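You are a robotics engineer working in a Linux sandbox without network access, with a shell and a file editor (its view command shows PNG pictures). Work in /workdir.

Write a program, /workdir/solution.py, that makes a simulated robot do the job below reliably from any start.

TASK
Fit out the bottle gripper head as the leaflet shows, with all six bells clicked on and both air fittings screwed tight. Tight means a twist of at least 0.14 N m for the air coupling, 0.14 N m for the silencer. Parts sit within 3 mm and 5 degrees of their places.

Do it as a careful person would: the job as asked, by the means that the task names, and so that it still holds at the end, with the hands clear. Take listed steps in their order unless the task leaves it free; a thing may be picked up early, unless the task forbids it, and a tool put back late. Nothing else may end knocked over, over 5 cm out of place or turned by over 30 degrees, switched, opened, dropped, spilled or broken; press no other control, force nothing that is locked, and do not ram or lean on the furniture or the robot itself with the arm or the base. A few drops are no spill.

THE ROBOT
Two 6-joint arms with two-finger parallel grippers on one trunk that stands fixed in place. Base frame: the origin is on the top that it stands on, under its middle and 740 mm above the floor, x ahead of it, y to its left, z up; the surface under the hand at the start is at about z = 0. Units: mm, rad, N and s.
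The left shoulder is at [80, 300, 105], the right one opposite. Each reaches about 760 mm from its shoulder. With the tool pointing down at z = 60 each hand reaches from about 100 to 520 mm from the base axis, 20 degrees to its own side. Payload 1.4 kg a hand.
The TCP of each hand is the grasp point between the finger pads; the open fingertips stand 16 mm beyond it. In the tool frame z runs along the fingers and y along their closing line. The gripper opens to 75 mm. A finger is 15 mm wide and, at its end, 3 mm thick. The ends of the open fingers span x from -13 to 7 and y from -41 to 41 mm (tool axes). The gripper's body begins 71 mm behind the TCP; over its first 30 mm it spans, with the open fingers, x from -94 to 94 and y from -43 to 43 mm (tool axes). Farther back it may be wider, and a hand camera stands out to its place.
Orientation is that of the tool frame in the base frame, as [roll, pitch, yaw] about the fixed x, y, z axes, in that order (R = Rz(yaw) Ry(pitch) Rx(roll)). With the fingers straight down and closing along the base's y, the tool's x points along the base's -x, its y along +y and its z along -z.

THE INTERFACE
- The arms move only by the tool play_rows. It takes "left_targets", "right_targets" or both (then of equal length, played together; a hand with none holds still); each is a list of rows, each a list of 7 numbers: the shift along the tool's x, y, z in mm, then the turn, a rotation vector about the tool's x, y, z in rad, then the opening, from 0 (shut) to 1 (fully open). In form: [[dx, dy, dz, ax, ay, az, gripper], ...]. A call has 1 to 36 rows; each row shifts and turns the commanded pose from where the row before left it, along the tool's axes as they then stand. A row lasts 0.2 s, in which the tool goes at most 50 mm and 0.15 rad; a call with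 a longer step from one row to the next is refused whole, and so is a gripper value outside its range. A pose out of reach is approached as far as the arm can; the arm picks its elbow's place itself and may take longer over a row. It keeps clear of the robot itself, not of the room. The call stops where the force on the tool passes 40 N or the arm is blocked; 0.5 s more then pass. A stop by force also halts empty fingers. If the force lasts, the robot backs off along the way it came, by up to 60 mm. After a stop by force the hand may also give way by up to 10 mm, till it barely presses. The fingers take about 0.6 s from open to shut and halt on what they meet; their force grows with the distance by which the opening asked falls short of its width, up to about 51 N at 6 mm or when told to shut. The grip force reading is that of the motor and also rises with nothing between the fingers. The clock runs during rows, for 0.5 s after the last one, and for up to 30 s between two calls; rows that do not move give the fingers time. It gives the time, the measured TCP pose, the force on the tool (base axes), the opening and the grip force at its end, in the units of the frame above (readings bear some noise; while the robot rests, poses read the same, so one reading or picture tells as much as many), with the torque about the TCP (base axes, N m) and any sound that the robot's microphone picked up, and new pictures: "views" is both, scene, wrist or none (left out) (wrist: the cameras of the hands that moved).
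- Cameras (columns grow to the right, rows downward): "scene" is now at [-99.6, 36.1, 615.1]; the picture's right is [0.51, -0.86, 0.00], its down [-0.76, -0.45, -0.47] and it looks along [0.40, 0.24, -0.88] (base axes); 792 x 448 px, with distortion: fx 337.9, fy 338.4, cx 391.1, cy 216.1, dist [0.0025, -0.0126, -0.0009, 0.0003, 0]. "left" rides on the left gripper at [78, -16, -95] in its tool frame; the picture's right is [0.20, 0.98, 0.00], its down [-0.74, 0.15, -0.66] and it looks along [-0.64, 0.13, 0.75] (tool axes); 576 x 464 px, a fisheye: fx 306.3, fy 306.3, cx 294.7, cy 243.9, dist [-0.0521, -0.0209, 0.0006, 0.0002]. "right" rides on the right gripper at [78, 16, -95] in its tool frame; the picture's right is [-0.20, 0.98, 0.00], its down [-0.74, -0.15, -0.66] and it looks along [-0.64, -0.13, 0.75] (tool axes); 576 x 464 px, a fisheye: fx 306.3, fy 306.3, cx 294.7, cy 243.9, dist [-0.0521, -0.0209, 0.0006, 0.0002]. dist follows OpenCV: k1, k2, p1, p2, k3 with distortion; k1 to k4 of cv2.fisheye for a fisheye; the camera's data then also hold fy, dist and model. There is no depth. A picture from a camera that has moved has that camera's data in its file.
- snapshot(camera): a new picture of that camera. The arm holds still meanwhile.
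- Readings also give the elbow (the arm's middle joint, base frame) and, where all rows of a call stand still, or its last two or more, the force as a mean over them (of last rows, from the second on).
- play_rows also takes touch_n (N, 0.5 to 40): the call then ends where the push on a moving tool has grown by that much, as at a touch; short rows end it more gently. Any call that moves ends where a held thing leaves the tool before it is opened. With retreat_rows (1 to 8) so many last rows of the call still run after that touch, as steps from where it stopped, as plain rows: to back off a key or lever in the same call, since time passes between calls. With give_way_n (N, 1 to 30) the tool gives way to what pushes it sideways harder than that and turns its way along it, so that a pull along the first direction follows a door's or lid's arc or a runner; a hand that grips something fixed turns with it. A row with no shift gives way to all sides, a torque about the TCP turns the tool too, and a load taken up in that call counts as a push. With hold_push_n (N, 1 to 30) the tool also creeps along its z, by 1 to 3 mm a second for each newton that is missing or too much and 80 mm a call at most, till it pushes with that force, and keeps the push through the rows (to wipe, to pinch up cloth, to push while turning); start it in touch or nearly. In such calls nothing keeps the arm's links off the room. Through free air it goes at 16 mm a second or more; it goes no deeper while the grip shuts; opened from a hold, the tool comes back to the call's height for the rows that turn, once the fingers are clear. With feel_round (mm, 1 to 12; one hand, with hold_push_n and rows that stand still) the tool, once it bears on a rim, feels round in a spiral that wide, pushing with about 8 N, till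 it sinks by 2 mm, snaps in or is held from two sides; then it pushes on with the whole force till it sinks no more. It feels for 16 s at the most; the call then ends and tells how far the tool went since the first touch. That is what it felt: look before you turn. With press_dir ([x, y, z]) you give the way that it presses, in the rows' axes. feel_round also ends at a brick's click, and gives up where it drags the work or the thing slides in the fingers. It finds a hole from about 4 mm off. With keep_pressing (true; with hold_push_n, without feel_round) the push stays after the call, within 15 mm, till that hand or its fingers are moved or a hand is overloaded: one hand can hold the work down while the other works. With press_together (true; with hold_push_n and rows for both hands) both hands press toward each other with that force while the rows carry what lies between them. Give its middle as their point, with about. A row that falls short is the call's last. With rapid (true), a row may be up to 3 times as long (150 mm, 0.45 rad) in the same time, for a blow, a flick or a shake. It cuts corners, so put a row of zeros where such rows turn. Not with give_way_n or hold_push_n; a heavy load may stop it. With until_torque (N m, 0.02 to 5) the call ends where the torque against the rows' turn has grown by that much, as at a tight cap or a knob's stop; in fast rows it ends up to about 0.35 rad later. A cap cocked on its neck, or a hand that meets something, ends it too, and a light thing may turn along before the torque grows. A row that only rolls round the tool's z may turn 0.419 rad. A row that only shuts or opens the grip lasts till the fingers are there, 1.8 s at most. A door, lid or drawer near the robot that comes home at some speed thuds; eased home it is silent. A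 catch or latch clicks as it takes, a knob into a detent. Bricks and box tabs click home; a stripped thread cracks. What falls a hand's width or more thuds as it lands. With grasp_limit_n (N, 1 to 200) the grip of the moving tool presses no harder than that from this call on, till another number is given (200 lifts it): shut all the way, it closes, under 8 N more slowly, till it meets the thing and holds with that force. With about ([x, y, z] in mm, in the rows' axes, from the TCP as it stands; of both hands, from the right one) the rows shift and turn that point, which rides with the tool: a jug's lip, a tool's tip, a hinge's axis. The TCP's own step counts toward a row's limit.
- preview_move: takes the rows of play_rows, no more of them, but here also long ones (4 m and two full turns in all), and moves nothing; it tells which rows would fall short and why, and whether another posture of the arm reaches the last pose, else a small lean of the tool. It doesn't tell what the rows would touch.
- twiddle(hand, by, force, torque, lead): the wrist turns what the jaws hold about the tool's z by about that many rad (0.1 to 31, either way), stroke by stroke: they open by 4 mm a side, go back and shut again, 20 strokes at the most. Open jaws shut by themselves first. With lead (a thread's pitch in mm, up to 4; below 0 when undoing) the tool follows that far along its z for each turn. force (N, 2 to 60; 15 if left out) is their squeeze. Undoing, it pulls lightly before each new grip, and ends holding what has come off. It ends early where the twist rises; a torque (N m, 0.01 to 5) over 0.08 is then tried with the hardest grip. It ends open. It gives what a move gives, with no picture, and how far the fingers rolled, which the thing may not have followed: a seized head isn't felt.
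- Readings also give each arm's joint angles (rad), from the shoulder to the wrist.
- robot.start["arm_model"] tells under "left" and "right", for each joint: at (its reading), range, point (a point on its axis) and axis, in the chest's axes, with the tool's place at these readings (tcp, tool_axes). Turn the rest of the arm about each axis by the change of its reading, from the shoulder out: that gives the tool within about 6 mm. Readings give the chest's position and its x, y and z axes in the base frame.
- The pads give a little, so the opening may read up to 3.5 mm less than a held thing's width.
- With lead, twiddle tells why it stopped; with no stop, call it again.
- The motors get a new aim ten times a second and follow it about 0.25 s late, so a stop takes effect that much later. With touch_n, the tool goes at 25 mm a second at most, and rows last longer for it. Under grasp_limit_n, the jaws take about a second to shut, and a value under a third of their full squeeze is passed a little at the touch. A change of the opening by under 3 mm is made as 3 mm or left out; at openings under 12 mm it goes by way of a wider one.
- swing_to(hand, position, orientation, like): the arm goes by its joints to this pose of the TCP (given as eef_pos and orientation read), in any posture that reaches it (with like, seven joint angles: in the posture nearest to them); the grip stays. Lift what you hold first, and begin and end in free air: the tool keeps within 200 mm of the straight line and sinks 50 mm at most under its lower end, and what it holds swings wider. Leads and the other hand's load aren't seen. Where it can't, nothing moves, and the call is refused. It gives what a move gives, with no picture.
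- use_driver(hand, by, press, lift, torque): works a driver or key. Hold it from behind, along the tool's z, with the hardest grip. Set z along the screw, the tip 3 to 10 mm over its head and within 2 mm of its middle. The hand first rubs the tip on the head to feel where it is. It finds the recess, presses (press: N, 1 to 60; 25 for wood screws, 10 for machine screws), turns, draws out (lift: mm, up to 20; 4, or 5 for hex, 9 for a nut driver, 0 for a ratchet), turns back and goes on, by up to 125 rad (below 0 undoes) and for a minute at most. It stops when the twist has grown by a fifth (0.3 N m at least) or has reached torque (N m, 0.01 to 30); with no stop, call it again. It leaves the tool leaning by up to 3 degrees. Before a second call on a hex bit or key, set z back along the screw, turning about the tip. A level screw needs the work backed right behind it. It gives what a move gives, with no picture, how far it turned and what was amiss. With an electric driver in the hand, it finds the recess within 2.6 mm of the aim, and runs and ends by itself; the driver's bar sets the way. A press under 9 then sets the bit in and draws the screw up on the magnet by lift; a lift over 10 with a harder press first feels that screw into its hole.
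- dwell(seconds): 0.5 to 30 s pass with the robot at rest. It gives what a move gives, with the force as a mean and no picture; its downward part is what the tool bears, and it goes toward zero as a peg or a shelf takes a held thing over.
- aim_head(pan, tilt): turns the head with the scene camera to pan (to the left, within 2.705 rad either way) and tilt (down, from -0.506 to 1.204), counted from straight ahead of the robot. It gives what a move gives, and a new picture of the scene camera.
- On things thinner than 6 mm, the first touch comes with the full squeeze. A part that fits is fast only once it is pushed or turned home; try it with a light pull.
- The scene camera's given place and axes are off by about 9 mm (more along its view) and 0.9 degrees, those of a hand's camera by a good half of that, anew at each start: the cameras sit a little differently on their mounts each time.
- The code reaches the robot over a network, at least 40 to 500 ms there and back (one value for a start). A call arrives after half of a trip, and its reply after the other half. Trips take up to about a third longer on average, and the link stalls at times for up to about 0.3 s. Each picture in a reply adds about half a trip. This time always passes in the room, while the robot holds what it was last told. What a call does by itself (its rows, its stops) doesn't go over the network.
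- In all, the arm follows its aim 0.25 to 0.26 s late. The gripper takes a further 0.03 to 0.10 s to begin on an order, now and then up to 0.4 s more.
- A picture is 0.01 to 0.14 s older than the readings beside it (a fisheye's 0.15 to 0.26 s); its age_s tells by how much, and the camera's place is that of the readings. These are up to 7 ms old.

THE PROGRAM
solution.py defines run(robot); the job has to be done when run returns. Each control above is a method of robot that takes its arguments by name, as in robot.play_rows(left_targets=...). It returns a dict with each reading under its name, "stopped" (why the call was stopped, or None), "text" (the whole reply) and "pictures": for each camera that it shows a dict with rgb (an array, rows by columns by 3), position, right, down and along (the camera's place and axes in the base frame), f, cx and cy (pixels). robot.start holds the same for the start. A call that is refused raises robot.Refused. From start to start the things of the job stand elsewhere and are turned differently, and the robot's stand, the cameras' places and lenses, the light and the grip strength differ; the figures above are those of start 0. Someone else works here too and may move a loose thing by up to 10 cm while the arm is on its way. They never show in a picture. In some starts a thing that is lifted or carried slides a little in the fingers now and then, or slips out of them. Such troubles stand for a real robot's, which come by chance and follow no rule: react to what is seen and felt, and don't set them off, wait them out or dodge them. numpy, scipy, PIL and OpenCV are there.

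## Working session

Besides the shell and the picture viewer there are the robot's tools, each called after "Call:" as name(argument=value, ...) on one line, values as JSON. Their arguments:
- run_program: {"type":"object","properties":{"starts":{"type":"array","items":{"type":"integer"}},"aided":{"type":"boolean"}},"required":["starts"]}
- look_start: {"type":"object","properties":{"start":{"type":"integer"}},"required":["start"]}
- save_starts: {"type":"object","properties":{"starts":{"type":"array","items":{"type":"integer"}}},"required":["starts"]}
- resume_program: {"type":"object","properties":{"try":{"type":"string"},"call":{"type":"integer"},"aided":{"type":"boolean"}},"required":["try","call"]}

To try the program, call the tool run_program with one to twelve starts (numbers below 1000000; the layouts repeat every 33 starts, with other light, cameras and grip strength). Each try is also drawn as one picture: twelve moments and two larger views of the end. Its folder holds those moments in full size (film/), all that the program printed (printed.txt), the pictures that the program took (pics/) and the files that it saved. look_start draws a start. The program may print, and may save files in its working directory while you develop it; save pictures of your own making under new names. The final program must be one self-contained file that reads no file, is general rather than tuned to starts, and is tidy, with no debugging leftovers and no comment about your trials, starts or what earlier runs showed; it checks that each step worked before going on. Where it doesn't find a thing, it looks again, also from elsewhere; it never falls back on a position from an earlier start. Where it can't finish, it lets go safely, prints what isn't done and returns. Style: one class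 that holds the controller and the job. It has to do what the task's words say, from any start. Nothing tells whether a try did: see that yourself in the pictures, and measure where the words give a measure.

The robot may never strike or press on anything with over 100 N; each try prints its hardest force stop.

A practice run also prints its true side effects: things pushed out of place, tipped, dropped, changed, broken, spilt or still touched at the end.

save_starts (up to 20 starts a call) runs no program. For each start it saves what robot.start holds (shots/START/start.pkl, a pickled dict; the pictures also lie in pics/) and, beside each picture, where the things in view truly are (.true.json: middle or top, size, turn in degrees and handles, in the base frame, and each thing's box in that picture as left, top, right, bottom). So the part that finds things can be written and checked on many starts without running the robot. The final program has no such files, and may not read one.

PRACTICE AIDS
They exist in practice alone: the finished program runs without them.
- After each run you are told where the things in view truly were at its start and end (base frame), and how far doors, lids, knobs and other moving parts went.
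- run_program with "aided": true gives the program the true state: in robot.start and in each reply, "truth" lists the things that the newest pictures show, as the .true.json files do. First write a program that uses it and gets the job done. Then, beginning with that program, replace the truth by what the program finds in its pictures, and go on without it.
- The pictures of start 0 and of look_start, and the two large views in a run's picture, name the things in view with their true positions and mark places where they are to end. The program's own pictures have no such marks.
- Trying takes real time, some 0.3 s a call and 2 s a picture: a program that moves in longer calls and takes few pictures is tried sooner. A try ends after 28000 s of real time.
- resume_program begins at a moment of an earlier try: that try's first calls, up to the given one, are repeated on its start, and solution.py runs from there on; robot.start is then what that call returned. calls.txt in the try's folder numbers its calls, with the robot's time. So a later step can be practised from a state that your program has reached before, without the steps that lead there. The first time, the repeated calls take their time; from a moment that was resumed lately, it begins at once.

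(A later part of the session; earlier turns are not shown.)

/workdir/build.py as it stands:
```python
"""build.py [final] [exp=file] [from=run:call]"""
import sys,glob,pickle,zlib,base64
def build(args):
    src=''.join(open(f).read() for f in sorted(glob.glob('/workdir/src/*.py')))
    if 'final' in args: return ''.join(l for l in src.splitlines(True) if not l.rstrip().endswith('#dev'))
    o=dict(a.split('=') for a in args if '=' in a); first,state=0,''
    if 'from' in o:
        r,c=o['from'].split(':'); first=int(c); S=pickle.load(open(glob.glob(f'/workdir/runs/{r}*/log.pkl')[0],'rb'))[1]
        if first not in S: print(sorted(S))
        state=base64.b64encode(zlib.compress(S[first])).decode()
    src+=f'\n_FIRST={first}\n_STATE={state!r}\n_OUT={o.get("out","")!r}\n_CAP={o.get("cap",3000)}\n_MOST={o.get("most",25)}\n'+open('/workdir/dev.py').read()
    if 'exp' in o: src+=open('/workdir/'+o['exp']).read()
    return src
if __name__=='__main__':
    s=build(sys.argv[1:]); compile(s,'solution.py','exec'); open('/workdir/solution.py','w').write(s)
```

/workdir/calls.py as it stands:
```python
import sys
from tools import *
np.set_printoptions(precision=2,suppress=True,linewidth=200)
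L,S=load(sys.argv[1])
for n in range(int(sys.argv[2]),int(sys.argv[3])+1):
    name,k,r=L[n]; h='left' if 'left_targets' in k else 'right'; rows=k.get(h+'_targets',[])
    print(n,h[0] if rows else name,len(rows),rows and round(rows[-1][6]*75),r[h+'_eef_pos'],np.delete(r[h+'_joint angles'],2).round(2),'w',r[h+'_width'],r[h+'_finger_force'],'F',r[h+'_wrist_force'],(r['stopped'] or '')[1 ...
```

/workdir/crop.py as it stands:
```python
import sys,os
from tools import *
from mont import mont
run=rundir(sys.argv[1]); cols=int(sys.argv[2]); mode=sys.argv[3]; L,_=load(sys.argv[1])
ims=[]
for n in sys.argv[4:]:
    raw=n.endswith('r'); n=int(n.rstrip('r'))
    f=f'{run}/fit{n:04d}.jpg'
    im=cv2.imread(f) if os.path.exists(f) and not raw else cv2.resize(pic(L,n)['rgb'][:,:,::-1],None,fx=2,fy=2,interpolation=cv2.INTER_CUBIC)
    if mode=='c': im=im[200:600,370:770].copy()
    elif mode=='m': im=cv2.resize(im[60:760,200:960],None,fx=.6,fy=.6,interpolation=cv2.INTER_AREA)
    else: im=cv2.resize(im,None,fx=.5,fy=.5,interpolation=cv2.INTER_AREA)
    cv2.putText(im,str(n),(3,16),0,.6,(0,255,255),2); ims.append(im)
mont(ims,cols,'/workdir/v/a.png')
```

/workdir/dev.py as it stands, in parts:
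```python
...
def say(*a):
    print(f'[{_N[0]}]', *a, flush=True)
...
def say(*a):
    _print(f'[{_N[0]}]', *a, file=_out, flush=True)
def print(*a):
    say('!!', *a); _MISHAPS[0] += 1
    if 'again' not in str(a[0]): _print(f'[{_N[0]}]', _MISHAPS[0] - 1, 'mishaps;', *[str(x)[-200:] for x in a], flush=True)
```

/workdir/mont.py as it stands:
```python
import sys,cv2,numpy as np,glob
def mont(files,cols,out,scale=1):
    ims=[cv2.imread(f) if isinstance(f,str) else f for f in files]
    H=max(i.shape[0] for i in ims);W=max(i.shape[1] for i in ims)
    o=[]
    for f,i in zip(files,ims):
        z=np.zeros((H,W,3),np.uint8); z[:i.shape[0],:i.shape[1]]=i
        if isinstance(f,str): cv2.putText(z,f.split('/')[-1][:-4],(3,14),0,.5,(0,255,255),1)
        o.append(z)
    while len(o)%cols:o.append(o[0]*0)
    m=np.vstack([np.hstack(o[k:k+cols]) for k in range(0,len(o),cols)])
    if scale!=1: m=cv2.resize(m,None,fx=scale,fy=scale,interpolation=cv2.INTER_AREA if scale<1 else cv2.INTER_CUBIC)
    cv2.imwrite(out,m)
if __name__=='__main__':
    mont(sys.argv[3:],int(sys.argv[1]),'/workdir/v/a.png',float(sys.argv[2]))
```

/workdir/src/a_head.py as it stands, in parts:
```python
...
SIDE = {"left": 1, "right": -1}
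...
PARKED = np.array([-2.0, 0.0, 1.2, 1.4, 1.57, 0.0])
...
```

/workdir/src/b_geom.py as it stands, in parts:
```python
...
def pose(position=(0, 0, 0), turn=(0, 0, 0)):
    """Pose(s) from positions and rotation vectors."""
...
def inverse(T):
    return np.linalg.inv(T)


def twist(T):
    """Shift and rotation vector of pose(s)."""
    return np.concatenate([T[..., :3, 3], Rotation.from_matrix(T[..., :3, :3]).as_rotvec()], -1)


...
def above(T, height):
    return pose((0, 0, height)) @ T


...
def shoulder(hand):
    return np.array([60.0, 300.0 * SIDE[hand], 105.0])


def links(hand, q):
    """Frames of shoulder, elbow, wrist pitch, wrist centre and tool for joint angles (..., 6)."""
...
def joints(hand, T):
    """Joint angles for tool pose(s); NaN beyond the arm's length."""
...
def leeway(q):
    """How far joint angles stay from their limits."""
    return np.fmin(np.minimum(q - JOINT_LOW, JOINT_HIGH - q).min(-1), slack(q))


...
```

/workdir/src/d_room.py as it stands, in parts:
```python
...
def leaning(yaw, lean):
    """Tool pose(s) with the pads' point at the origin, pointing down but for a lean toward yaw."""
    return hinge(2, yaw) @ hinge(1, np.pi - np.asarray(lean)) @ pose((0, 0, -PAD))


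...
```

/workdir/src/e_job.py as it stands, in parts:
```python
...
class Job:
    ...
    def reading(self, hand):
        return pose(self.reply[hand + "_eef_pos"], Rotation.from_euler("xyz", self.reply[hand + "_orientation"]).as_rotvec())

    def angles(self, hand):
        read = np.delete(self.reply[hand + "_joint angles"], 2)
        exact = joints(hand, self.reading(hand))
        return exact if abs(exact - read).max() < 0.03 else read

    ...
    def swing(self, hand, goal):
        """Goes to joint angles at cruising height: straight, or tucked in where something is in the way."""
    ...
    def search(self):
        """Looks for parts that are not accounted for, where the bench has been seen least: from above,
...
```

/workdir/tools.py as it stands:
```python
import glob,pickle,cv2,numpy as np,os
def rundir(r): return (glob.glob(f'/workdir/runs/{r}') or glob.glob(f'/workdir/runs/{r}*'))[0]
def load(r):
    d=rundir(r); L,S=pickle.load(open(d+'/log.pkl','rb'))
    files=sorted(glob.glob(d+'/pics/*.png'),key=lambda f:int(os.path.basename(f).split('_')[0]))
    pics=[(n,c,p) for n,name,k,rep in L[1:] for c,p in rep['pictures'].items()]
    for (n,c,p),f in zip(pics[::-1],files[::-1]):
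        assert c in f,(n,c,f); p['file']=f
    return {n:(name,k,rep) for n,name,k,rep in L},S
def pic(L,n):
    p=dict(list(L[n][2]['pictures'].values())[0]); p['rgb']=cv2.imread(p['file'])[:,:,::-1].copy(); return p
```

```bash
cd /workdir; cat off.py p1.py; cat runs/018_start7/say.txt | sed -n 1,140p
```

```text
"""offline: exec the dev build, rebuild views from a run"""
import build,pickle,sys
exec(build.build(['out=/tmp/']))
from tools import *
from mont import mont
def job_at(L,S,n):
    class R: start=L[n][2]; Refused=ValueError
    job=Job(R); job.__dict__.update(pickle.loads(S[max(k for k in S if k<=n)])); return job
def view_at(L,S,n):
    job=job_at(L,S,n); h=list(L[n][2]['pictures'])[0]; v=_develop(pic(L,n)); v.n=n; v.hand=h; v.angles=job.angles(h)
    v.pose=job.tool(h)@camera_mount(h,job.errors[h]); cover_gripper(v,job.tool(h),job.reply[h+'_width']); return job,v
def draw(v,fits,k=2,half=None):
    im=cv2.resize(np.clip(v.rgb,0,255).astype(np.uint8)[:,:,::-1],None,fx=k,fy=k,interpolation=cv2.INTER_CUBIC)
    for f in fits:
        if f is None: continue
        for u,h in zip(f.uv,f.hits): cv2.circle(im,tuple(np.rint((u+.5)*k-.5).astype(int).tolist()),1,(0,255,0) if h else (255,0,255),-1)
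    if half:
        c=(fits[0].uv.min(0)+fits[0].uv.max(0))/2*k; im=cv2.getRectSubPix(im,(2*half,2*half),tuple(c.tolist()))
    return im
print=_print
import os; os.environ['OMP_NUM_THREADS']=os.environ['OPENBLAS_NUM_THREADS']='1'
exec(open('off.py').read())
import time
def virtual(job,verbose=False):
    out=[]; t=time.time(); n=0; slow=0
    for kind in PART:
        k=0
        while job.open_places(kind):
            t1=time.time(); p=job.plan(kind); slow=max(slow,time.time()-t1); k+=1; n+=1
            if p is None or k>12:
                out.append(f'STUCK {kind} {[t.pose[:3,3].round().tolist() for t in job.things if t.kind==kind]}'); 
                job.things=[t for t in job.things if t.kind!=kind]
                if kind in LAYERS: job.stages=[LAYERS.index(kind)+1]*6
                else: job.fitted.append(kind)
                break
            job.working=p.hand; th=p.thing; job.things=[t for t in job.things if t is not th]
            lean=int(np.degrees(np.arccos(-p.grip[2,2])))
            if p.place is None:
                rest=p.goal@inverse(p.grip)@th.pose
                if tilt(rest)<.7: rest=pose(rest[:3,3]*[1,1,0])
                job.things.append(Record(kind=th.kind,pose=rest,distance=300,tries=0))
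                if verbose or th.kind in LAYERS or p.cost>30: out.append(f'{th.kind[:2]}{p.hand[0]}{th.pose[:2,3].astype(int).tolist()}>{rest[:2,3].astype(int).tolist()}{"" if standing(rest) else "ly"} l{lean} c{p.cost:.0f}')
            else:
                if kind in PORTS: job.fitted.append(kind)
                else: job.stages[[s is p.place for s in SOCKETS].index(True)]+=1
                if verbose or p.cost>12: out.append(f'{kind[:2]}{p.hand[0]}{th.pose[:2,3].astype(int).tolist()} l{lean} c{p.cost:.0f}')
    return n,round(time.time()-t),round(slow,1),'; '.join(out)
if __name__=='__main__':
  for s in sys.argv[1:]:
    L,S=load(f'015_start{s}'); job=job_at(L,S,max(L)); print(s,*virtual(job),flush=True)
[5] pin [(721, -157, 0, 0, 1023), (675, -218, 0, 0, 997), (392, -505, 0, 0, 914), (447, -57, 0, 0, 816), (364, -338, 0, 0, 824), (282, -414, 0, 0, 816)]
[5] sleeve [(783, -416, 0, 0, 1133), (624, -417, 0, 0, 1017), (582, -329, 0, 0, 958), (531, -385, 0, 0, 942), (485, -499, 0, 0, 963), (589, -108, 0, 0, 918)]
[5] bell [(265, 17, -1, 0, 713), (123, -36, 0, 0, 653), (183, 185, 0, 0, 708), (39, 143, 1, 0, 654), (-88, -64, 0, 0, 621), (339, 57, -1, 0, 756)]
[5] coupling [(124, 266, 13, 90, 705)]
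[5] silencer [(323, 290, 14, 90, 796)]
[18] pin right cost -10.6 [ 391. -505.   -1.] 0 -> [ 41.26 -82.52   0.  ] lean 9 t 53.4
[21]   pick (0.98, array([2.  , 2.51, 1.26]))
[24]   grip 12.4 59.9 [0.44 0.57 0.41]
[29]   plate [ 0.32 -0.45  0.26]
[29]   held [0.89, 0.93] [ 1.08  0.07  0.2   0.07  0.04 -0.01]
[31]    over off [-0.8  0.7  0.6] [-0.   0.   0.1] F [2.8, 0.6, 0.3] Mz 0.03 w 12.4 59.5  
[32]    lower off [-0.1 -0.   3.2] [-0.1  0.  -0.1] F [2.4, 0.6, -0.1] Mz -0.02 w 12.4 59.9  
[33]    lower off [-0.2 -0.3 -1.1] [-0.1  0.  -0.1] F [2.3, 1.0, 2.2] Mz 0.0 w 12.4 60.0  
[36]   sits 1.0 0.0
[36] pin right cost -9.6 [ 363. -336.   -0.] 0 -> [41.26  0.    0.  ] lean 9 t 78.0
[40]   pick (0.0, array([0., 0., 0.]))
[40] pin right cost -9.6 [ 307. -297.    0.] 0 -> [41.26  0.    0.  ] lean 9 t 83.7
[44]   pick (1.0, array([-0.45, -1.  ,  0.41]))
[47]   grip 12.5 60.4 [0.08 0.19 0.31]
[52]   plate [-0.28 -0.16  0.41]
[52]   held [0.91, 0.92] [ 0.54  0.1   0.22  0.15 -0.05 -0.03]
[54]    over off [ 0.1 -0.4  2.9] [-0.1 -0.  -0. ] F [-0.7, -0.6, -0.3] Mz -0.03 w 12.5 60.3  
[55]    lower off [-1.3 -0.9  3.8] [-0.1 -0.  -0. ] F [0.8, 1.1, 0.1] Mz -0.03 w 12.5 60.3  
[56]    lower off [-0.5 -0.8 -1.2] [ 0.1  0.1 -0.1] F [0.6, 1.1, 6.8] Mz 0.03 w 12.5 60.5  
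[59]   sits 1.0 0.0
[59] pin right cost -9.0 [ 280. -412.    1.] 0 -> [41.26 82.52  0.  ] lean 9 t 107.4
[63]   pick (0.99, array([ 0.88, -1.02, -0.29]))
[66]   grip 12.5 60.2 [0.68 0.15 0.22]
[71]   plate [-0.07  1.04 -0.09]
[71]   held [0.88, 0.88] [ 0.85  0.26  0.33 -0.03 -0.01  0.  ]
[73]    over off [0.2 0.3 1. ] [ 0.1 -0.1  0.2] F [1.6, 1.1, 1.5] Mz 0.0 w 12.5 59.6  
[74]    lower off [ 0.2 -0.4  3. ] [0.  0.  0.2] F [-0.1, 0.2, 0.2] Mz 0.0 w 12.5 59.8  
[75]    lower off [-0.1  0.2 -0.6] [-0.   0.2 -0.2] F [-2.5, -2.2, -0.5] Mz -0.01 w 12.5 59.7  T
[78]   sits 1.0 0.0
[78] pin right cost -8.9 [448. -56.  -2.] 0 -> [-41.26 -82.52   0.  ] lean 9 t 133.2
[82]   pick (0.98, array([ 1.07, -1.03,  0.47]))
[85]   grip 12.5 59.7 [-0.11 -0.78  0.76]
[90]   plate [0.61 0.97 0.4 ]
[90]   held [0.75, 0.94] [ 2.12  0.22 -0.99  0.31 -3.71 -0.09]
[92]    over off [-0.   0.7  0.6] [0.1 0.4 0.4] F [-2.3, 0.0, -0.8] Mz 0.01 w 12.5 59.9  
[93]    lower off [-0.2 -0.4  3.7] [-0.1  0.3  0.1] F [0.9, -0.4, 0.1] Mz -0.01 w 12.5 59.7  
[94]    lower off [-0.  -1.4 -0.1] [-0.  -0.1 -0.3] F [-2.1, -0.6, 0.2] Mz -0.01 w 12.5 59.7  T
[97]   sits 1.0 0.0
[97] pin right cost 6.4 [ 678. -220.   -1.] 0 -> [ 351. -477.   31.] lean 38 t 156.2
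[101]   pick (0.83, array([1.03, 4.41, 1.76]))
[104]   grip 12.7 59.8 [1.37 0.54 2.26]
[109]   held [0.41, 0.94] [ 1.25  0.18 -0.42  0.23 -5.12 -0.33]
[111]    down off [ 2.  -2.   1.7] [-0.3 -0.3  0.1] F [-0.6, 0.5, -0.4] Mz 0.02 w 12.7 59.7  T
[113] pin right cost -7.8 [ 358. -482.   -0.] 0 -> [-41.26   0.     0.  ] lean 9 t 180.2
[117]   pick (0.96, array([-1.09,  1.2 ,  0.12]))
[120]   grip 12.7 60.4 [0.42 0.96 0.43]
[125]   plate [0.02 0.61 0.13]
[125]   held [0.91, 0.96] [ 0.58 -0.05  0.19  0.05 -0.1  -0.01]
[127]    over off [0.1 0.1 1.6] [ 0.  -0.2 -0. ] F [0.1, 0.1, 0.3] Mz 0.0 w 12.7 60.0  
[128]    lower off [-0.7 -0.4  2.8] [-0.2  0.1 -0. ] F [0.1, 0.2, 1.0] Mz -0.01 w 12.7 59.5  
[129]    lower off [ 0.3 -0.5 -1. ] [-0.2  0.1 -0. ] F [1.8, 0.4, 3.0] Mz 0.0 w 12.7 59.7  T
[132]   sits 1.0 0.0
[132] pin right cost 12.6 [ 726. -154.    0.] 0 -> [ 384. -441.   30.] lean 51 t 204.0
[136]   pick (0.86, array([-0.02, -2.86,  0.02]))
[140]   grip 12.8 60.5 [-1.26  0.49  0.01]
[145]   held [0.28, 0.77] [-0.01 -0.24 -0.93  0.21 -7.88 -0.5 ]
[147]    down off [ 2.  -1.2  0.4] [-0.3 -0.4  0. ] F [-0.4, 0.1, 2.6] Mz -0.03 w 12.8 60.1  
[149] pin right cost -7.0 [ 395. -446.   -0.] 0 -> [-41.26  82.52   0.  ] lean 9 t 230.3
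[153]   pick (0.96, array([-1.37,  1.56, -0.14]))
[156]   grip 12.4 60.0 [0.29 0.52 1.23]
[161]   plate [-0.65  0.4   0.18]
[161]   held [0.86, 0.96] [ 1.08  0.07  0.54  0.49 -3.05 -0.15]
[163]    over off [ 0.2 -0.6  2.1] [ 0.  -0.  -0.2] F [0.1, 0.1, 0.3] Mz 0.0 w 12.4 60.2  
[164]    lower off [ 0.2 -0.1  3.5] [ 0.   0.  -0.1] F [-0.2, -0.4, 0.1] Mz -0.03 w 12.4 59.4  
[165]    lower off [ 0.   0.5 -0.5] [-0.  -0.1  0.2] F [-1.0, 0.0, 0.3] Mz 0.0 w 12.4 59.7  T
[168]   sits 1.0 0.0
[168] sleeve right cost -10.5 [ 485. -497.    1.] 0 -> [ 41.26 -82.52   0.  ] lean 9 t 255.2
[172]   pick (0.86, array([ 1.64, -0.36, -0.35]))
[176]   grip 4.2 59.8 [-1.92  0.33 -0.04]
[181]   plate [0.5  0.11 0.53]
[181]   held [0.41, 0.82] [-2.18 -0.32 -2.56 -4.13  1.27  1.46]
[183]    over off [ 0.2 -0.1 -0.2] [-0.2 -0.1 -0. ] F [1.3, 0.0, -0.1] Mz 0.01 w 4.1 60.4  
[184]    lower off [-0.3  0.6 10.6] [-0.2  0.  -0. ] F [2.9, -0.5, 0.8] Mz -0.01 w 4.1 60.0  
[185]    lower off [-0.1 -0.8  3. ] [-0.1  0.  -0.2] F [2.1, 0.5, 0.0] Mz 0.03 w 4.1 59.8  
[188]   sits (0.68, array([ 0.53,  0.28,  0.04, -0.09,  0.52,  0.  ]))
[188] sleeve right cost -9.5 [ 532. -384.   -0.] 0 -> [41.26  0.    0.  ] lean 9 t 281.2
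[192]   pick (0.93, array([-0.65, -1.99,  0.55]))
[196]   grip 4.7 59.9 [ 0.69 -0.17  1.66]
[201]   plate [-0.41 -0.53  0.06]
[201]   held [0.52, 0.85] [ 0.09 -0.31 -2.79 -3.8   0.9   1.12]
[203]    over off [-0.2 -0.   1.5] [-0.   0.   0.2] F [1.7, 1.2, 1.6] Mz 0.02 w 4.6 60.0  
[204]    lower off [-0.7  0.2 10.3] [-0.1  0.   0.1] F [2.6, 0.4, 0.1] Mz 0.0 w 4.6 59.8  
[205]    lower off [-0.2  0.4  4.1] [ 0.1 -0.1 -0.1] F [0.1, -0.1, 1.9] Mz -0.02 w 4.6 60.1  
[208]   sits (0.76, array([ 0.25,  0.49, -0.36, -0.17,  0.28,  0.  ]))
[208] sleeve right cost -7.8 [ 585. -329.   -1.] 0 -> [41.26 82.52  0.  ] lean 20 t 305.8
[212]   pick (0.97, array([ 0.49, -0.16,  1.13]))
[215]   grip 4.0 60.2 [-0.08  0.33 -0.86]
[220]   plate [0.05 0.54 0.11]
[220]   held [0.72, 0.93] [ 0.24  0.32 -2.1  -1.84 -0.16  1.09]
[222]    over off [0.  0.7 1.8] [-0.  -0.1  0.4] F [-0.7, -0.3, -0.2] Mz -0.01 w 3.9 60.5  
[223]    lower off [-0.  -0.  16.6] [-0.2  0.2  0.1] F [-1.2, -1.5, -1.2] Mz 0.02 w 3.9 60.0  T
[224]    lower off [ 0.2 -0.9  4.2] [-0.3 -0.2 -0.3] F [0.7, -1.2, 1.4] Mz 0.0 w 3.9 60.1  
[227]   sits (0.27, array([ 0.49,  0.11,  9.66, -0.23,  0.76, -0.  ]))
[227]   NOT SEATED? sleeve True
[227] sleeve right cost -6.0 [ 591. -109.   -1.] 0 -> [-41.26 -82.52   0.  ] lean 29 t 331.1
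[231]   pick (0.75, array([-0.47,  2.04,  1.32]))
[237]   grip 12.2 60.0 [-0.94  0.72  0.85]
[237] !! Trying again: the fingers missed a sleeve
[240] sleeve right cost -5.6 [ 626. -419.    0.] 0 -> [-41.26 -82.52   0.  ] lean 29 t 350.1
[244]   pick (0.92, array([0.23, 2.41, 0.51]))
[250]   grip 10.8 60.0 [-2.34  0.8   0.02]
[250] !! Trying again: the fingers missed a sleeve
[253] sleeve right cost -2.0 [ 590. -107.    1.] 0 -> [-41.26 -82.52   0.  ] lean 29 t 371.5
[257]   pick (0.96, array([ 1.91, -0.78,  0.11]))
[263]   grip 10.3 60.4 [-0.81 -0.11  0.79]
[263] !! Trying again: the fingers missed a sleeve
[266] sleeve right cost -1.6 [ 627. -416.    1.] 0 -> [-41.26 -82.52   0.  ] lean 29 t 388.2
[270]   pick (0.96, array([-3.27, -1.89,  0.22]))
[276]   grip 9.7 59.8 [-0.97  2.32 -0.47]
[276] !! Trying again: the fingers missed a sleeve
[279] sleeve right cost 2.1 [ 592. -108.    1.] 0 -> [-41.26 -82.52   0.  ] lean 29 t 405.1
[283]   pick (0.96, array([-5.09, -3.35,  0.08]))
[289]   grip 11.2 59.7 [-0.86 -0.39  0.37]
[289] !! Trying again: the fingers missed a sleeve
[292] sleeve right cost 2.2 [ 623. -418.    1.] 0 -> [-41.26 -82.52   0.  ] lean 29 t 425.4
[296]   pick (0.97, array([-8.44,  5.96,  0.59]))
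[302]   grip 10.6 60.3 [ 0.02 -0.06  0.16]
[302] !! Trying again: the fingers missed a sleeve
[305] sleeve right cost 5.8 [ 615. -412.    2.] 0 -> [-41.26 -82.52   0.  ] lean 29 t 441.8
[309]   pick (0.97, array([-6.61,  2.54, -0.36]))
[315]   grip 10.4 60.1 [-1.4   0.89  0.07]
[315] !! Trying again: the fingers missed a sleeve
[318] sleeve right cost 6.0 [ 587. -111.    1.] 0 -> [-41.26 -82.52   0.  ] lean 29 t 457.3
[322]   pick (0.97, array([-3.03,  1.85, -0.07]))
[328]   grip 9.9 60.0 [-0.71  1.35 -0.76]
[328] !! Trying again: the fingers missed a sleeve
[331] sleeve right cost 9.7 [ 608. -410.    1.] 0 -> [-41.26 -82.52   0.  ] lean 29 t 473.4
[335]   pick (0.93, array([-5.49,  5.14, -0.16]))
[341]   grip 9.3 60.3 [-1.22  1.85  0.06]
[341] !! Trying again: the fingers missed a sleeve
[342] !! Traceback (most recent call last):
  File "solution.py", line 1819, in run
    (globals().get('experiment') or Job.work)(job)
    ~~~~~~~~~~~~~~~~~~~~~~~~~~~~~~~~~~~~~~~~~^^^^^
  File "solution.py", line 1748, in work
```

```bash
cd /workdir; rm -f v/a.png; python3 crop.py 018_start7 3 c 212r 220r 227r 231r 244r 257r; python3 calls.py 018_start7 220 238
```

```text
220 r 1 0 [365.8, -87.5, 134.8] [0.61 0.14 1.66 0.9  1.6  0.11] w 3.9 59.7 F [1.3, 0.6, 0.3]  
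221 r 1 0 [365.6, -87.6, 128.5] [0.62 0.14 1.67 0.89 1.63 0.11] w 3.9 59.1 F [1.4, 1.2, 0.1]  
222 r 1 0 [365.8, -86.0, 125.4] [0.63 0.15 1.67 0.88 1.64 0.11] w 3.9 60.5 F [-0.7, -0.3, -0.2]  
223 r 6 0 [365.5, -86.6, 105.1] [0.63 0.16 1.74 0.81 1.64 0.11] w 3.9 60.0 F [-1.2, -1.5, -1.2] (right hand): the force on the tool changed by as muc 
224 r 3 0 [365.6, -87.4, 92.7] [0.63 0.16 1.79 0.76 1.65 0.12] w 3.9 60.1 F [0.7, -1.2, 1.4]  
225 r 1 13 [366.9, -89.6, 91.7] [0.62 0.16 1.79 0.76 1.65 0.11] w 12.9 0.0 F [0.9, 0.1, 1.3]  
226 r 2 13 [368.0, -88.2, 128.7] [0.62 0.15 1.66 0.89 1.65 0.11] w 12.9 0.0 F [0.5, -0.8, -0.9]  
227 r 1 13 [368.0, -88.1, 128.8] [0.62 0.15 1.66 0.89 1.65 0.11] w 12.9 0.1 F [0.0, 0.3, -0.7]  
228 r 3 23 [368.9, -87.0, 171.8] [0.62 0.17 1.47 1.06 1.65 0.11] w 22.9 0.0 F [-2.1, -1.9, -1.1]  
229 r 5 23 [547.5, -128.7, 176.0] [0.34 0.62 0.88 1.02 1.62 0.1 ] w 22.9 0.1 F [-3.2, -1.5, 0.0]  
230 r 4 23 [592.9, -109.0, 94.2] [0.35 0.83 0.85 0.85 1.62 0.1 ] w 22.9 0.1 F [-3.7, -1.3, -1.6]  
231 r 1 23 [593.2, -109.1, 94.6] [0.35 0.83 0.85 0.85 1.62 0.1 ] w 22.9 0.2 F [-2.6, -1.9, -1.4]  
232 r 3 23 [594.9, -106.2, 63.0] [0.35 0.82 1.   0.71 1.62 0.11] w 22.9 0.1 F [1.2, 0.0, 1.3]  
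233 r 1 23 [595.1, -105.4, 58.4] [0.35 0.8  1.04 0.66 1.61 0.11] w 22.9 0.1 F [0.3, -0.3, 8.0]  
234 r 1 23 [594.6, -105.6, 56.5] [0.35 0.81 1.04 0.66 1.62 0.11] w 22.9 0.3 F [-2.3, -0.8, 5.2]  
235 r 1 23 [595.0, -106.9, 56.4] [0.35 0.82 1.02 0.68 1.62 0.11] w 22.9 0.0 F [-2.8, -0.6, 4.9]  
236 r 1 23 [594.2, -107.0, 55.0] [0.35 0.82 1.04 0.67 1.62 0.11] w 22.9 0.1 F [0.4, -0.4, 7.0]  
237 r 1 0 [594.3, -106.7, 54.7] [0.35 0.81 1.04 0.66 1.61 0.11] w 12.2 60.0 F [0.5, 0.4, 7.4]  
238 r 2 0 [594.3, -106.8, 54.8] [0.35 0.81 1.04 0.66 1.61 0.11] w 12.1 59.8 F [0.1, 0.1, 8.5]  
```

View /workdir/v/a.png

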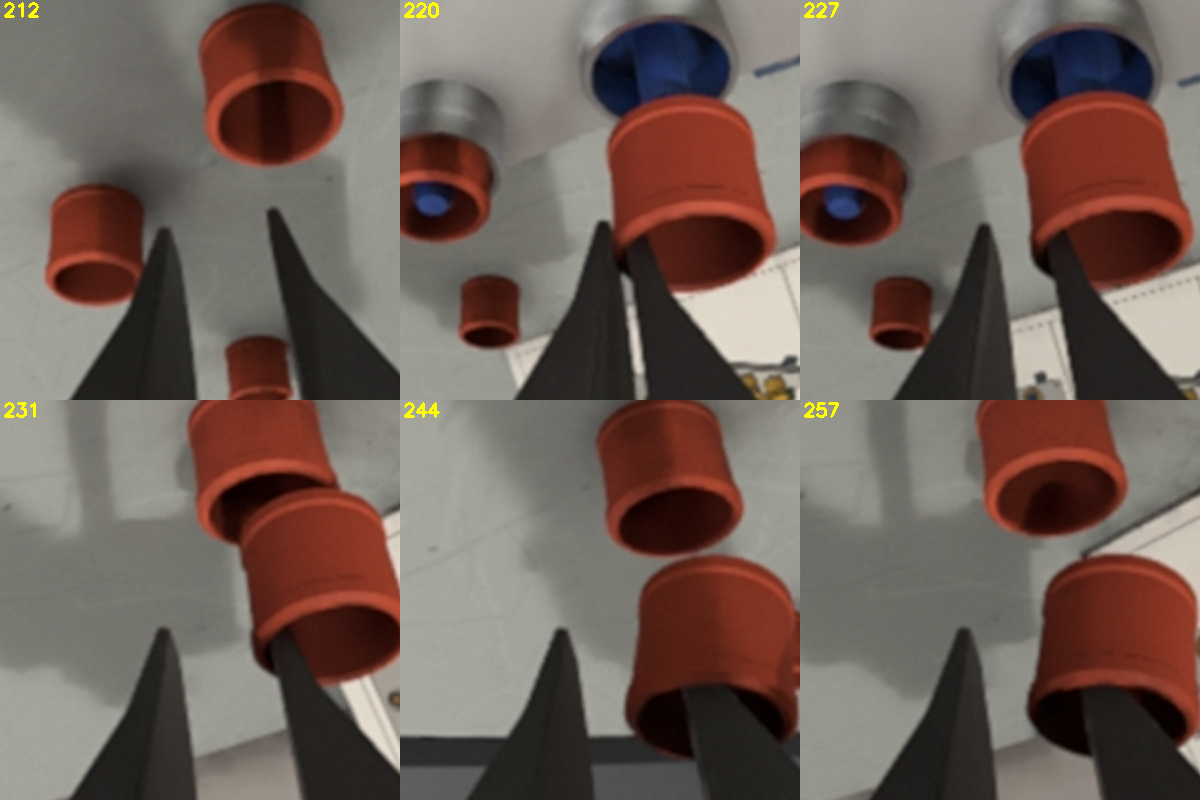

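```bash
cd /workdir; grep -l preview_move *.py; cat tools.py; cat > u1.py <<'E'
import glob,pickle,numpy as np,re
np.set_printoptions(precision=2,suppress=True,linewidth=200)
for f in sorted(glob.glob('runs/*/log.pkl')):
    try: L=pickle.load(open(f,'rb'))[0]
    except Exception as e: continue
    k0=0
    for e in L:
        if len(e)!=4: break
        n,name,k,r=e
        for key in r:
            if 'reach' in key:
                h=key.split()[0]; k0+=1
                if k0<7: print(f[5:-8],n,h,np.array(r[h+'_eef_pos']).round(),np.delete(r[h+'_joint angles'],2).round(2),str(r[key])[:230])
E
python3 u1.py | cut -c1-330 | tail -60
```

```text
import glob,pickle,cv2,numpy as np,os
def rundir(r): return (glob.glob(f'/workdir/runs/{r}') or glob.glob(f'/workdir/runs/{r}*'))[0]
def load(r):
    d=rundir(r); L,S=pickle.load(open(d+'/log.pkl','rb'))
    files=sorted(glob.glob(d+'/pics/*.png'),key=lambda f:int(os.path.basename(f).split('_')[0]))
    pics=[(n,c,p) for n,name,k,rep in L[1:] for c,p in rep['pictures'].items()]
    for (n,c,p),f in zip(pics[::-1],files[::-1]):
        assert c in f,(n,c,f); p['file']=f
    return {n:(name,k,rep) for n,name,k,rep in L},S
def pic(L,n):
    p=dict(list(L[n][2]['pictures'].values())[0]); p['rgb']=cv2.imread(p['file'])[:,:,::-1].copy(); return p
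010_start5 74 left [207. 309. 164.] [-0.18 -0.3   1.92  1.52  1.55  0.32] row 2 (row 2: joint 4 at its end (1 is at the shoulder); short by 5.0 mm and 0.035 rad)
012_start5 74 left [202. 306. 164.] [-0.18 -0.32  1.94  1.53  1.55  0.36] row 3 (row 3: joint 4 at its end (1 is at the shoulder); short by 19.0 mm and 0.122 rad)
016_start3 309 right [ 92. 173.  72.] [ 1.5   0.59  1.28  0.86  1.57 -0.02] row 3 (row 3: the arm would meet the robot's body; short by 3.0 mm and 0.0 rad)
016_start3 310 right [ 92. 173.  72.] [ 1.5   0.59  1.28  0.86  1.57 -0.03] row 1 (row 1: the arm would meet the robot's body; short by 13.0 mm and 0.0 rad)
016_start3 311 right [ 92. 173.  72.] [ 1.5   0.59  1.28  0.86  1.57 -0.03] row 1 (row 1: the arm would meet the robot's body; short by 12.0 mm and 0.0 rad)
016_start3 312 right [ 92. 173.  72.] [ 1.5   0.59  1.28  0.86  1.57 -0.03] row 1 (row 1: the arm would meet the robot's body; short by 12.0 mm and 0.0 rad)
016_start3 313 right [ 92. 173.  72.] [ 1.5   0.59  1.28  0.86  1.57 -0.03] row 1 (row 1: the arm would meet the robot's body; short by 12.0 mm and 0.0 rad)
018_start22 494 left [-136.   13.  107.] [ 2.28  0.48  1.32  1.39  1.66 -0.56] row 3 (row 3: the arm would meet the robot's body; short by 20.0 mm and 0.052 rad)
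018_start22 495 left [-136.   13.  107.] [ 2.28  0.48  1.32  1.39  1.66 -0.56] row 1 (row 1: the arm would meet the robot's body; short by 25.0 mm and 0.07 rad)
018_start22 496 left [-136.   13.  107.] [ 2.28  0.48  1.32  1.39  1.66 -0.56] row 1 (row 1: the arm would meet the robot's body; short by 20.0 mm and 0.14 rad)
018_start22 498 left [-136.   13.  107.] [ 2.28  0.48  1.32  1.39  1.66 -0.56] row 1 (row 1: the arm would meet the robot's body; short by 15.0 mm and 0.105 rad)
018_start22 499 left [-136.   13.  108.] [ 2.28  0.48  1.32  1.39  1.66 -0.56] row 1 (row 1: the arm would meet the robot's body; short by 4.0 mm and 0.035 rad)
018_start22 500 left [-136.   13.  108.] [ 2.28  0.48  1.32  1.39  1.66 -0.56] row 1 (row 1: the arm would meet the robot's body; short by 4.0 mm and 0.035 rad)
018_start27 141 right [ 215. -262.  106.] [ 0.47 -0.97  2.52  0.96  1.9   0.42] row 3 (row 3: the arm would meet the robot's body; short by 5.0 mm and 0.0 rad)
018_start27 143 right [ 215. -263.  106.] [ 0.47 -0.97  2.52  0.96  1.9   0.42] row 1 (row 1: the arm would meet the robot's body; short by 16.0 mm and 0.0 rad)
018_start27 144 right [ 215. -263.  106.] [ 0.47 -0.97  2.52  0.96  1.9   0.42] row 1 (row 1: the arm would meet the robot's body; short by 23.0 mm and 0.0 rad)
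018_start27 145 right [ 215. -263.  105.] [ 0.47 -0.97  2.52  0.96  1.9   0.42] row 1 (row 1: the arm would meet the robot's body; short by 24.0 mm and 0.0 rad)
018_start27 146 right [ 215. -263.  105.] [ 0.47 -0.97  2.52  0.96  1.9   0.42] row 1 (row 1: the arm would meet the robot's body; short by 24.0 mm and 0.0 rad)
018_start27 147 right [ 215. -263.  105.] [ 0.47 -0.97  2.52  0.96  1.9   0.42] row 1 (row 1: the arm would meet the robot's body; short by 23.0 mm and 0.0 rad)
018_start7 252 right [ 624. -428.   58.] [-0.22  0.87  0.94  0.71  1.6   0.07] row 1 (row 1: the arm can't take that pose from this posture; short by 0.0 mm and 0.052 rad)
018_start7 265 right [ 598. -106.   61.] [0.35 0.81 1.02 0.66 1.62 0.11] row 1 (row 1: the arm can't take that pose from this posture; short by 0.0 mm and 0.087 rad)
018_start7 278 right [ 620. -429.   59.] [-0.22  0.84  0.98  0.69  1.59  0.06] row 1 (row 1: the arm can't take that pose from this posture; short by 0.0 mm and 0.087 rad)
018_start7 304 right [ 611. -425.   56.] [-0.22  0.79  1.07  0.65  1.6   0.06] row 1 (row 1: the arm can't take that pose from this posture; short by 0.0 mm and 0.07 rad)
018_start7 317 right [ 606. -420.   59.] [-0.22  0.75  1.13  0.62  1.59  0.07] row 1 (row 1: the arm can't take that pose from this posture; short by 0.0 mm and 0.07 rad)
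018_start7 330 right [ 591. -108.   61.] [0.35 0.78 1.08 0.65 1.61 0.11] row 1 (row 1: the arm can't take that pose from this posture; short by 0.0 mm and 0.087 rad)
018_start8 140 right [ 169. -115.   93.] [ 1.03 -0.73  2.52  0.66  1.56  0.01] row 4 (row 4: the arm would meet the robot's body; short by 8.0 mm and 0.0 rad)
018_start8 142 right [ 169. -114.   92.] [ 1.03 -0.73  2.52  0.65  1.56  0.01] row 1 (row 1: the arm would meet the robot's body; short by 13.0 mm and 0.0 rad)
018_start8 143 right [ 169. -114.   92.] [ 1.03 -0.73  2.52  0.65  1.56  0.01] row 1 (row 1: the arm would meet the robot's body; short by 4.0 mm and 0.0 rad)
018_start8 447 left [170.  -4.  33.] [ 1.57  0.61  1.65  1.25  2.06 -0.98] row 2 (row 2: the arm would meet the robot's body; short by 3.0 mm and 0.0 rad)
```

```bash
cd /workdir; cat > x8.py <<'E'

def experiment(job):
    for job.working in SIDE: job.swing(job.working, PARKED)
    out=[]; rnd=np.random.default_rng(int(abs(job.reply['head pan, tilt'][0])*1000))
    for hand in SIDE:
        for q0 in (0.6, 1.3, 2.3):
            job.working=hand
            job.swing(hand, np.array([q0,-0.3,1.3,1.4,1.57,0.0]))
            n=0
            while n<130:
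                p=np.array([rnd.uniform(-200,260),rnd.uniform(-250,420)*SIDE[hand],rnd.uniform(10,110)])
                bearing=np.arctan2(*(p-shoulder(hand))[1::-1])
                T=pose(p)@leaning(bearing+rnd.uniform(-1.6,1.6),rnd.uniform(-0.5,0.9))
                q=joints(hand,T)
                if not leeway(q)>0.03 or abs(q[0]-q0)>0.5: continue
                a=job.angles(hand); top=joints(hand,above(T,110))
                if not leeway(top)>0.03: top=(a+q)/2
                qs=np.vstack([np.linspace(a,top,7)[1:],np.linspace(top,q,13)[1:]])
                path=[job.reading(hand),*links(hand,qs)[-1]]
                rows=[[*twist(inverse(A)@B).tolist(),0.6] for A,B in zip(path,path[1:])]
                r=job.robot.r.preview_move(**{hand+'_targets':rows}); n+=1
                out.append((hand,qs,{k:v for k,v in r.items() if k!='pictures'}))
                if len(out)<4: say(out[-1][2])
        job.swing(hand,PARKED)
    _pk.dump(out,open('prev.pkl','wb'))
E
python3 build.py exp=x8.py cap=9000; python3 - <<'E'
from tools import *
np.set_printoptions(precision=2,suppress=True,linewidth=200)
L,S=load('018_start27')
for n in (147,160,173,187,200,213,227): print(np.delete(L[n][2]['right_joint angles'],2))
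E
```

```text
[ 0.47 -0.97  2.52  0.95  1.9   0.42]
[ 0.45 -0.94  2.52  0.97  1.88  0.44]
[ 0.4  -0.76  2.48  0.97  1.81  0.33]
[ 0.1  -0.68  2.56  0.87  1.5   0.25]
[ 0.35 -0.79  2.56  0.89  1.77  0.37]
[ 0.43 -0.75  2.48  0.98  1.86  0.38]
[ 0.35 -0.87  2.54  0.92  1.76  0.36]
```

Call:
run_program(starts=[5,8])

```text
start 5: the program ran to its end; ended at 215 s after 794 calls; force stops 0; side effects: none; picture: runs/019_start5/film.png
truly, at the start (base frame, mm): centring pin middle [217.0, -167.0, 18.0], turned -124.0 degrees; rubber sleeve middle [171.0, 92.0, 17.0], turned -107.0 degrees; centring pin middle [457.0, -11.0, 18.0], turned 122.0 degrees; rubber sleeve middle [330.0, -441.0, 17.0], turned 121.0 degrees; centring pin middle [342.0, -328.0, 18.0], turned -24.0 degrees; rubber sleeve middle [654.0, -252.0, 17.0], turned -176.0 degrees; centring pin middle [354.0, -222.0, 18.0], turned -21.0 degrees; rubber sleeve middle [248.0, -249.0, 17.0], turned 153.0 degrees; centring pin middle [445.0, -307.0, 18.0], turned -124.0 degrees; rubber sleeve middle [478.0, -163.0, 17.0], turned -95.0 degrees; centring pin middle [364.0, -128.0, 18.0], turned -150.0 degrees; rubber sleeve middle [468.0, -389.0, 17.0], turned 96.0 degrees; guide bell middle [463.0, 381.0, 25.0], turned -48.0 degrees; guide bell middle [95.0, 112.0, 25.0], turned 81.0 degrees; guide bell middle [274.0, 424.0, 25.0], turned -103.0 degrees; guide bell middle [424.0, 118.0, 25.0], turned 129.0 degrees
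truly, at the end (base frame, mm): centring pin middle [217.0, -167.0, 18.0], turned -124.0 degrees; rubber sleeve middle [171.0, 92.0, 17.0], turned -107.0 degrees; centring pin middle [457.0, -11.0, 18.0], turned 122.0 degrees; rubber sleeve middle [330.0, -441.0, 17.0], turned 121.0 degrees; centring pin middle [342.0, -328.0, 18.0], turned -24.0 degrees; rubber sleeve middle [654.0, -252.0, 17.0], turned -176.0 degrees; centring pin middle [354.0, -222.0, 18.0], turned -21.0 degrees; rubber sleeve middle [248.0, -249.0, 17.0], turned 153.0 degrees; centring pin middle [445.0, -307.0, 18.0], turned -124.0 degrees; rubber sleeve middle [478.0, -163.0, 17.0], turned -95.0 degrees; centring pin middle [364.0, -128.0, 18.0], turned -150.0 degrees; rubber sleeve middle [468.0, -389.0, 17.0], turned 96.0 degrees; guide bell middle [463.0, 381.0, 25.0], turned -48.0 degrees; guide bell middle [95.0, 112.0, 25.0], turned 81.0 degrees; guide bell middle [274.0, 424.0, 25.0], turned -103.0 degrees; guide bell middle [424.0, 118.0, 25.0], turned 129.0 degrees

start 8: the program ran to its end; ended at 130 s after 794 calls; force stops 0; side effects: none; picture: runs/019_start8/film.png
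truly, at the start (base frame, mm): centring pin middle [164.0, -174.0, 18.0], turned -31.0 degrees; rubber sleeve middle [462.0, 134.0, 17.0], turned 165.0 degrees; centring pin middle [127.0, -94.0, 18.0], turned -32.0 degrees; rubber sleeve middle [354.0, -35.0, 17.0], turned -64.0 degrees; centring pin middle [265.0, -47.0, 18.0], turned 90.0 degrees; rubber sleeve middle [274.0, 26.0, 17.0], turned 121.0 degrees; centring pin middle [391.0, 52.0, 18.0], turned -88.0 degrees; rubber sleeve middle [369.0, -209.0, 17.0], turned 54.0 degrees; centring pin middle [523.0, -224.0, 18.0], turned -82.0 degrees; rubber sleeve middle [480.0, 32.0, 17.0], turned 95.0 degrees; centring pin middle [596.0, -26.0, 18.0], turned -135.0 degrees; rubber sleeve middle [134.0, 101.0, 17.0], turned -79.0 degrees; guide bell middle [446.0, 463.0, 25.0], turned 43.0 degrees; guide bell middle [119.0, 646.0, 25.0], turned 111.0 degrees; guide bell middle [575.0, 590.0, 25.0], turned 102.0 degrees; guide bell middle [448.0, 313.0, 25.0], turned -23.0 degrees
truly, at the end (base frame, mm): centring pin middle [164.0, -174.0, 18.0], turned -31.0 degrees; rubber sleeve middle [462.0, 134.0, 17.0], turned 165.0 degrees; centring pin middle [127.0, -94.0, 18.0], turned -32.0 degrees; rubber sleeve middle [354.0, -35.0, 17.0], turned -64.0 degrees; centring pin middle [265.0, -47.0, 18.0], turned 90.0 degrees; rubber sleeve middle [274.0, 26.0, 17.0], turned 121.0 degrees; centring pin middle [391.0, 52.0, 18.0], turned -88.0 degrees; rubber sleeve middle [369.0, -209.0, 17.0], turned 54.0 degrees; centring pin middle [523.0, -224.0, 18.0], turned -82.0 degrees; rubber sleeve middle [480.0, 32.0, 17.0], turned 95.0 degrees; centring pin middle [596.0, -26.0, 18.0], turned -135.0 degrees; rubber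 sleeve middle [134.0, 101.0, 17.0], turned -79.0 degrees; guide bell middle [446.0, 463.0, 25.0], turned 43.0 degrees; guide bell middle [393.0, 693.0, 25.0], turned 47.0 degrees; guide bell middle [119.0, 646.0, 25.0], turned 111.0 degrees; guide bell middle [575.0, 590.0, 25.0], turned 102.0 degrees
```

```bash
cd /workdir; cat runs/019_start5/say.txt | cut -c1-700; cat > u2.py <<'E'
import pickle,re,collections
out=pickle.load(open('runs/019_start5/prev.pkl','rb'))+pickle.load(open('runs/019_start8/prev.pkl','rb'))
c=collections.Counter()
for h,qs,r in out:
    t=re.sub(r'[\d.]+','#',r['text'])[:150]; c[t]+=1
for t,n in c.most_common(12): print(n,t)
print([r for h,q,r in out if 'body' in r['text']][:2])
E
python3 u2.py
```

```text
[5] {'stopped': None, 'text': "left hand would fall short: row 9, 10, 11, 12, 13, 14, 15, 16, 17, 18 (row 9: the arm would meet the robot's body; short by 4.0 mm and 0.0 rad; no clear posture reaches the last pose from here; it does with the tool turned by [0.384, 0.349, 0.035] rad about the base axes)", 'left hand would fall short': "row 9, 10, 11, 12, 13, 14, 15, 16, 17, 18 (row 9: the arm would meet the robot's body; short by 4.0 mm and 0.0 rad; no clear posture reaches the last pose from here; it does with the tool turned by [0.384, 0.349, 0.035] rad about the base axes)"}
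[5] {'stopped': None, 'text': "left hand would fall short: row 18 (row 18: the arm would meet the robot's body; short by 6.0 mm and 0.017 rad; no clear posture reaches the last pose from here; it does with the tool turned by [0.262, 0.0, 0.052] rad about the base axes)", 'left hand would fall short': "row 18 (row 18: the arm would meet the robot's body; short by 6.0 mm and 0.017 rad; no clear posture reaches the last pose from here; it does with the tool turned by [0.262, 0.0, 0.052] rad about the base axes)"}
[5] {'stopped': None, 'text': "left hand would fall short: row 13, 14, 15, 16, 17, 18 (row 13: the arm would meet the robot's body; short by 11.0 mm and 0.052 rad; no clear posture reaches the last pose from here)", 'left hand would fall short': "row 13, 14, 15, 16, 17, 18 (row 13: the arm would meet the robot's body; short by 11.0 mm and 0.052 rad; no clear posture reaches the last pose from here)"}
[14] cpu 4 wall 364 sim 215
909 every row is in reach
74 left hand would fall short: row #, #, #, #, #, #, #, #, #, #, #, #, #, #, #, #, # (row #: the arm would meet the robot's body; short by # mm and # rad
59 right hand would fall short: row #, #, #, #, #, #, #, #, #, #, #, #, #, #, #, #, # (row #: the arm would meet the robot's body; short by # mm and # ra
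38 right hand would fall short: row #, #, #, #, #, #, #, #, #, #, #, #, #, #, #, # (row #: the arm would meet the robot's body; short by # mm and # rad; 
30 left hand would fall short: row #, # (row #: the arm would meet the robot's body; short by # mm and # rad; no clear posture reaches the last pose from
26 left hand would fall short: row #, #, #, #, #, #, #, #, #, #, #, #, #, #, #, # (row #: the arm would meet the robot's body; short by # mm and # rad; n
25 right hand would fall short: row # (row #: the arm would meet the robot's body; short by # mm and # rad; no clear posture reaches the last pose from h
24 left hand would fall short: row # (row #: the arm would meet the robot's body; short by # mm and # rad; no clear posture reaches the last pose from he
24 right hand would fall short: row #, #, #, # (row #: the arm would meet the robot's body; short by # mm and # rad; no clear posture reaches the last po
22 left hand would fall short: row #, #, #, #, # (row #: the arm would meet the robot's body; short by # mm and # rad; no clear posture reaches the last 
21 left hand would fall short: row #, #, #, # (row #: the arm would meet the robot's body; short by # mm and # rad; no clear posture reaches the last pos
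20 left hand would fall short: row #, #, #, #, #, #, #, #, #, #, #, #, # (row #: the arm would meet the robot's body; short by # mm and # rad; no clear p
[{'stopped': None, 'text': "left hand would fall short: row 9, 10, 11, 12, 13, 14, 15, 16, 17, 18 (row 9: the arm would meet the robot's body; short by 4.0 mm and 0.0 rad; no clear posture reaches the last pose from here; it does with the tool turned by [0.384, 0.349, 0.035] rad about the base axes)", 'left hand would fall short': "row 9, 10, 11, 12, 13, 14, 15, 16, 17, 18 (row 9: the arm would meet the robot's body; short by 4.0 mm and 0.0 rad; no clear posture reaches the last pose from here; it does with the tool turned by [0.384, 0.349, 0.035] rad about the base axes)"}, {'stopped': None, 'text': "left hand would fall short: row 18 (row 18: the arm would meet the robot's body; short by 6.0 mm and 0.017 rad; no clear posture reaches the last pose from here; it does with the tool turned by [0.262, 0.0, 0.052] rad about the base axes)", 'left hand would fall short': "row 18 (row 18: the arm would meet the robot's body; short by 6.0 mm and 0.017 rad; no clear posture reaches the last pose from here; it does with the tool turned by [0.262, 0.0, 0.052] rad about the base axes)"}]
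```

```bash
cd /workdir; cat > u3.py <<'E'
exec(open('off.py').read())
import re
out=pickle.load(open('runs/019_start5/prev.pkl','rb'))+pickle.load(open('runs/019_start8/prev.pkl','rb'))
good=[];bad=[];import collections;why=collections.Counter()
for h,qs,r in out:
    m=re.search(r'short: row (\d+).*?\(row \d+: (.*?); short by ([\d.]+) mm and ([\d.]+)',r['text'])
    if not m: good+=list(qs); continue
    k=int(m[1])-1; good+=list(qs[:k]); why[m[2]]+=1
    if 'body' in m[2]: bad.append(qs[k])
print(why); good=np.array(good);bad=np.array(bad); print(len(good),len(bad))
pickle.dump((good,bad),open('selfcol.pkl','wb'))
h='left'
def moving(q):
    up,fo,pi,wr,to=links(h,q); P={}
    for t in (0,.25,.5,.75,1): P['fore%.2f'%t]=(fo[:,:3,3]*(1-t)+pi[:,:3,3]*t)
    for x in (-55,-28,0,28): 
        for z in (-37,0,40): P[f'wr{x},{z}']=(wr@[x,0,z,1])[:,:3]
    for x in (-80,-44,0,40,80):
        for y in (-30,0,30):
            for z in (-130,-100,-80,-40,0): P[f'to{x},{y},{z}']=(to@[x,y,z,1])[:,:3]
    return P,up,fo
def seg(p,a,b):
    a=np.asarray(a,float);b=np.asarray(b,float);d=b-a;t=(((p-a)*d).sum(-1)/(d*d).sum(-1)).clip(0,1);return np.linalg.norm(p-a-t[...,None]*d,axis=-1)
ou,of,op,ow,ot=links('right',PARKED)
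def feats(q):
    P,up,fo=moving(q);F={}
    fixed={'mast0':((0,0,0),(0,0,70)),'mast1':((0,0,0),(0,0,130)),'mast2':((0,0,110),(-160,0,560)),'own':((60,300,0),(60,300,105)),'own2':((60,300,0),(60,300,60)),'upper':(up[:,:3,3],fo[:,:3,3]),'oth':((60,-300,0),(60,-300,105)),'othup':(ou[:3,3],of[:3,3]),'othfo':(of[:3,3],op[:3,3])}
    for k,p in P.items():
        for n,(a,b) in fixed.items():
            if n=='upper' and k in('fore0.00','fore0.25'): continue
            F[k,n]=seg(p,a,b)
    F['q2','']=-q[:,2]*100
    return F
G,B=feats(good),feats(bad); left=np.ones(len(bad),bool)
for it in range(16):
    k=max(G,key=lambda k:(left&(B[k]<np.sort(G[k])[5])).sum()); th=np.sort(G[k])[5]; c=left&(B[k]<th)
    print(k,round(th,1),c.sum(),bad[c].mean(0).round(2)); left&=~c
print(left.sum())
E
python3 u3.py
```

```text
Counter({"the arm would meet the robot's body": 646, 'the arm would meet the other arm': 5})
21284 646
('to-80,30,-100', 'mast2') 51.7 123 [ 2.22 -0.1   1.34  1.33  1.62  0.13]
('to-80,0,-40', 'own2') 170.7 34 [ 1.17 -0.56  2.42  1.33  1.59  0.12]
('to-44,-30,-100', 'mast2') 65.7 29 [1.7  0.01 1.74 1.09 1.53 0.01]
('to80,-30,-130', 'mast2') 27.3 26 [1.59 0.23 1.5  1.12 1.74 0.72]
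('to80,-30,-100', 'upper') 45.0 26 [ 1.   -0.87  2.35  1.33  1.35 -0.45]
('wr-55,0', 'mast2') 64.5 23 [ 2.12 -0.11  1.59  1.33  1.43 -0.22]
('to0,-30,0', 'own2') 94.9 16 [ 0.74 -0.57  2.36  1.35  1.57 -0.66]
('to-44,30,-40', 'mast2') 41.3 14 [ 2.13 -0.23  1.53  1.17  1.6   0.07]
('to-44,-30,-40', 'mast2') 44.7 12 [ 1.71 -0.17  1.76  1.13  1.43 -0.18]
('to-44,30,-40', 'own2') 133.0 12 [ 1.19 -0.66  2.48  1.24  1.9   1.22]
('to80,0,-130', 'upper') 52.2 11 [ 0.77 -0.72  2.5   1.06  1.72  0.26]
('to40,30,-40', 'mast2') 37.4 8 [1.75 0.3  1.46 1.24 1.58 0.39]
('to80,-30,-80', 'own') 56.5 8 [ 0.51 -0.77  2.4   1.2   1.32 -0.6 ]
('to80,0,-100', 'own') 56.0 7 [ 1.79 -1.03  2.48  1.15  1.96  0.54]
('to80,0,-40', 'upper') 17.2 7 [ 1.07 -0.85  2.34  1.33  1.59  0.07]
('to-44,30,-80', 'oth') 109.1 6 [ 1.59  0.84  0.92  1.08  1.27 -0.77]
284
```

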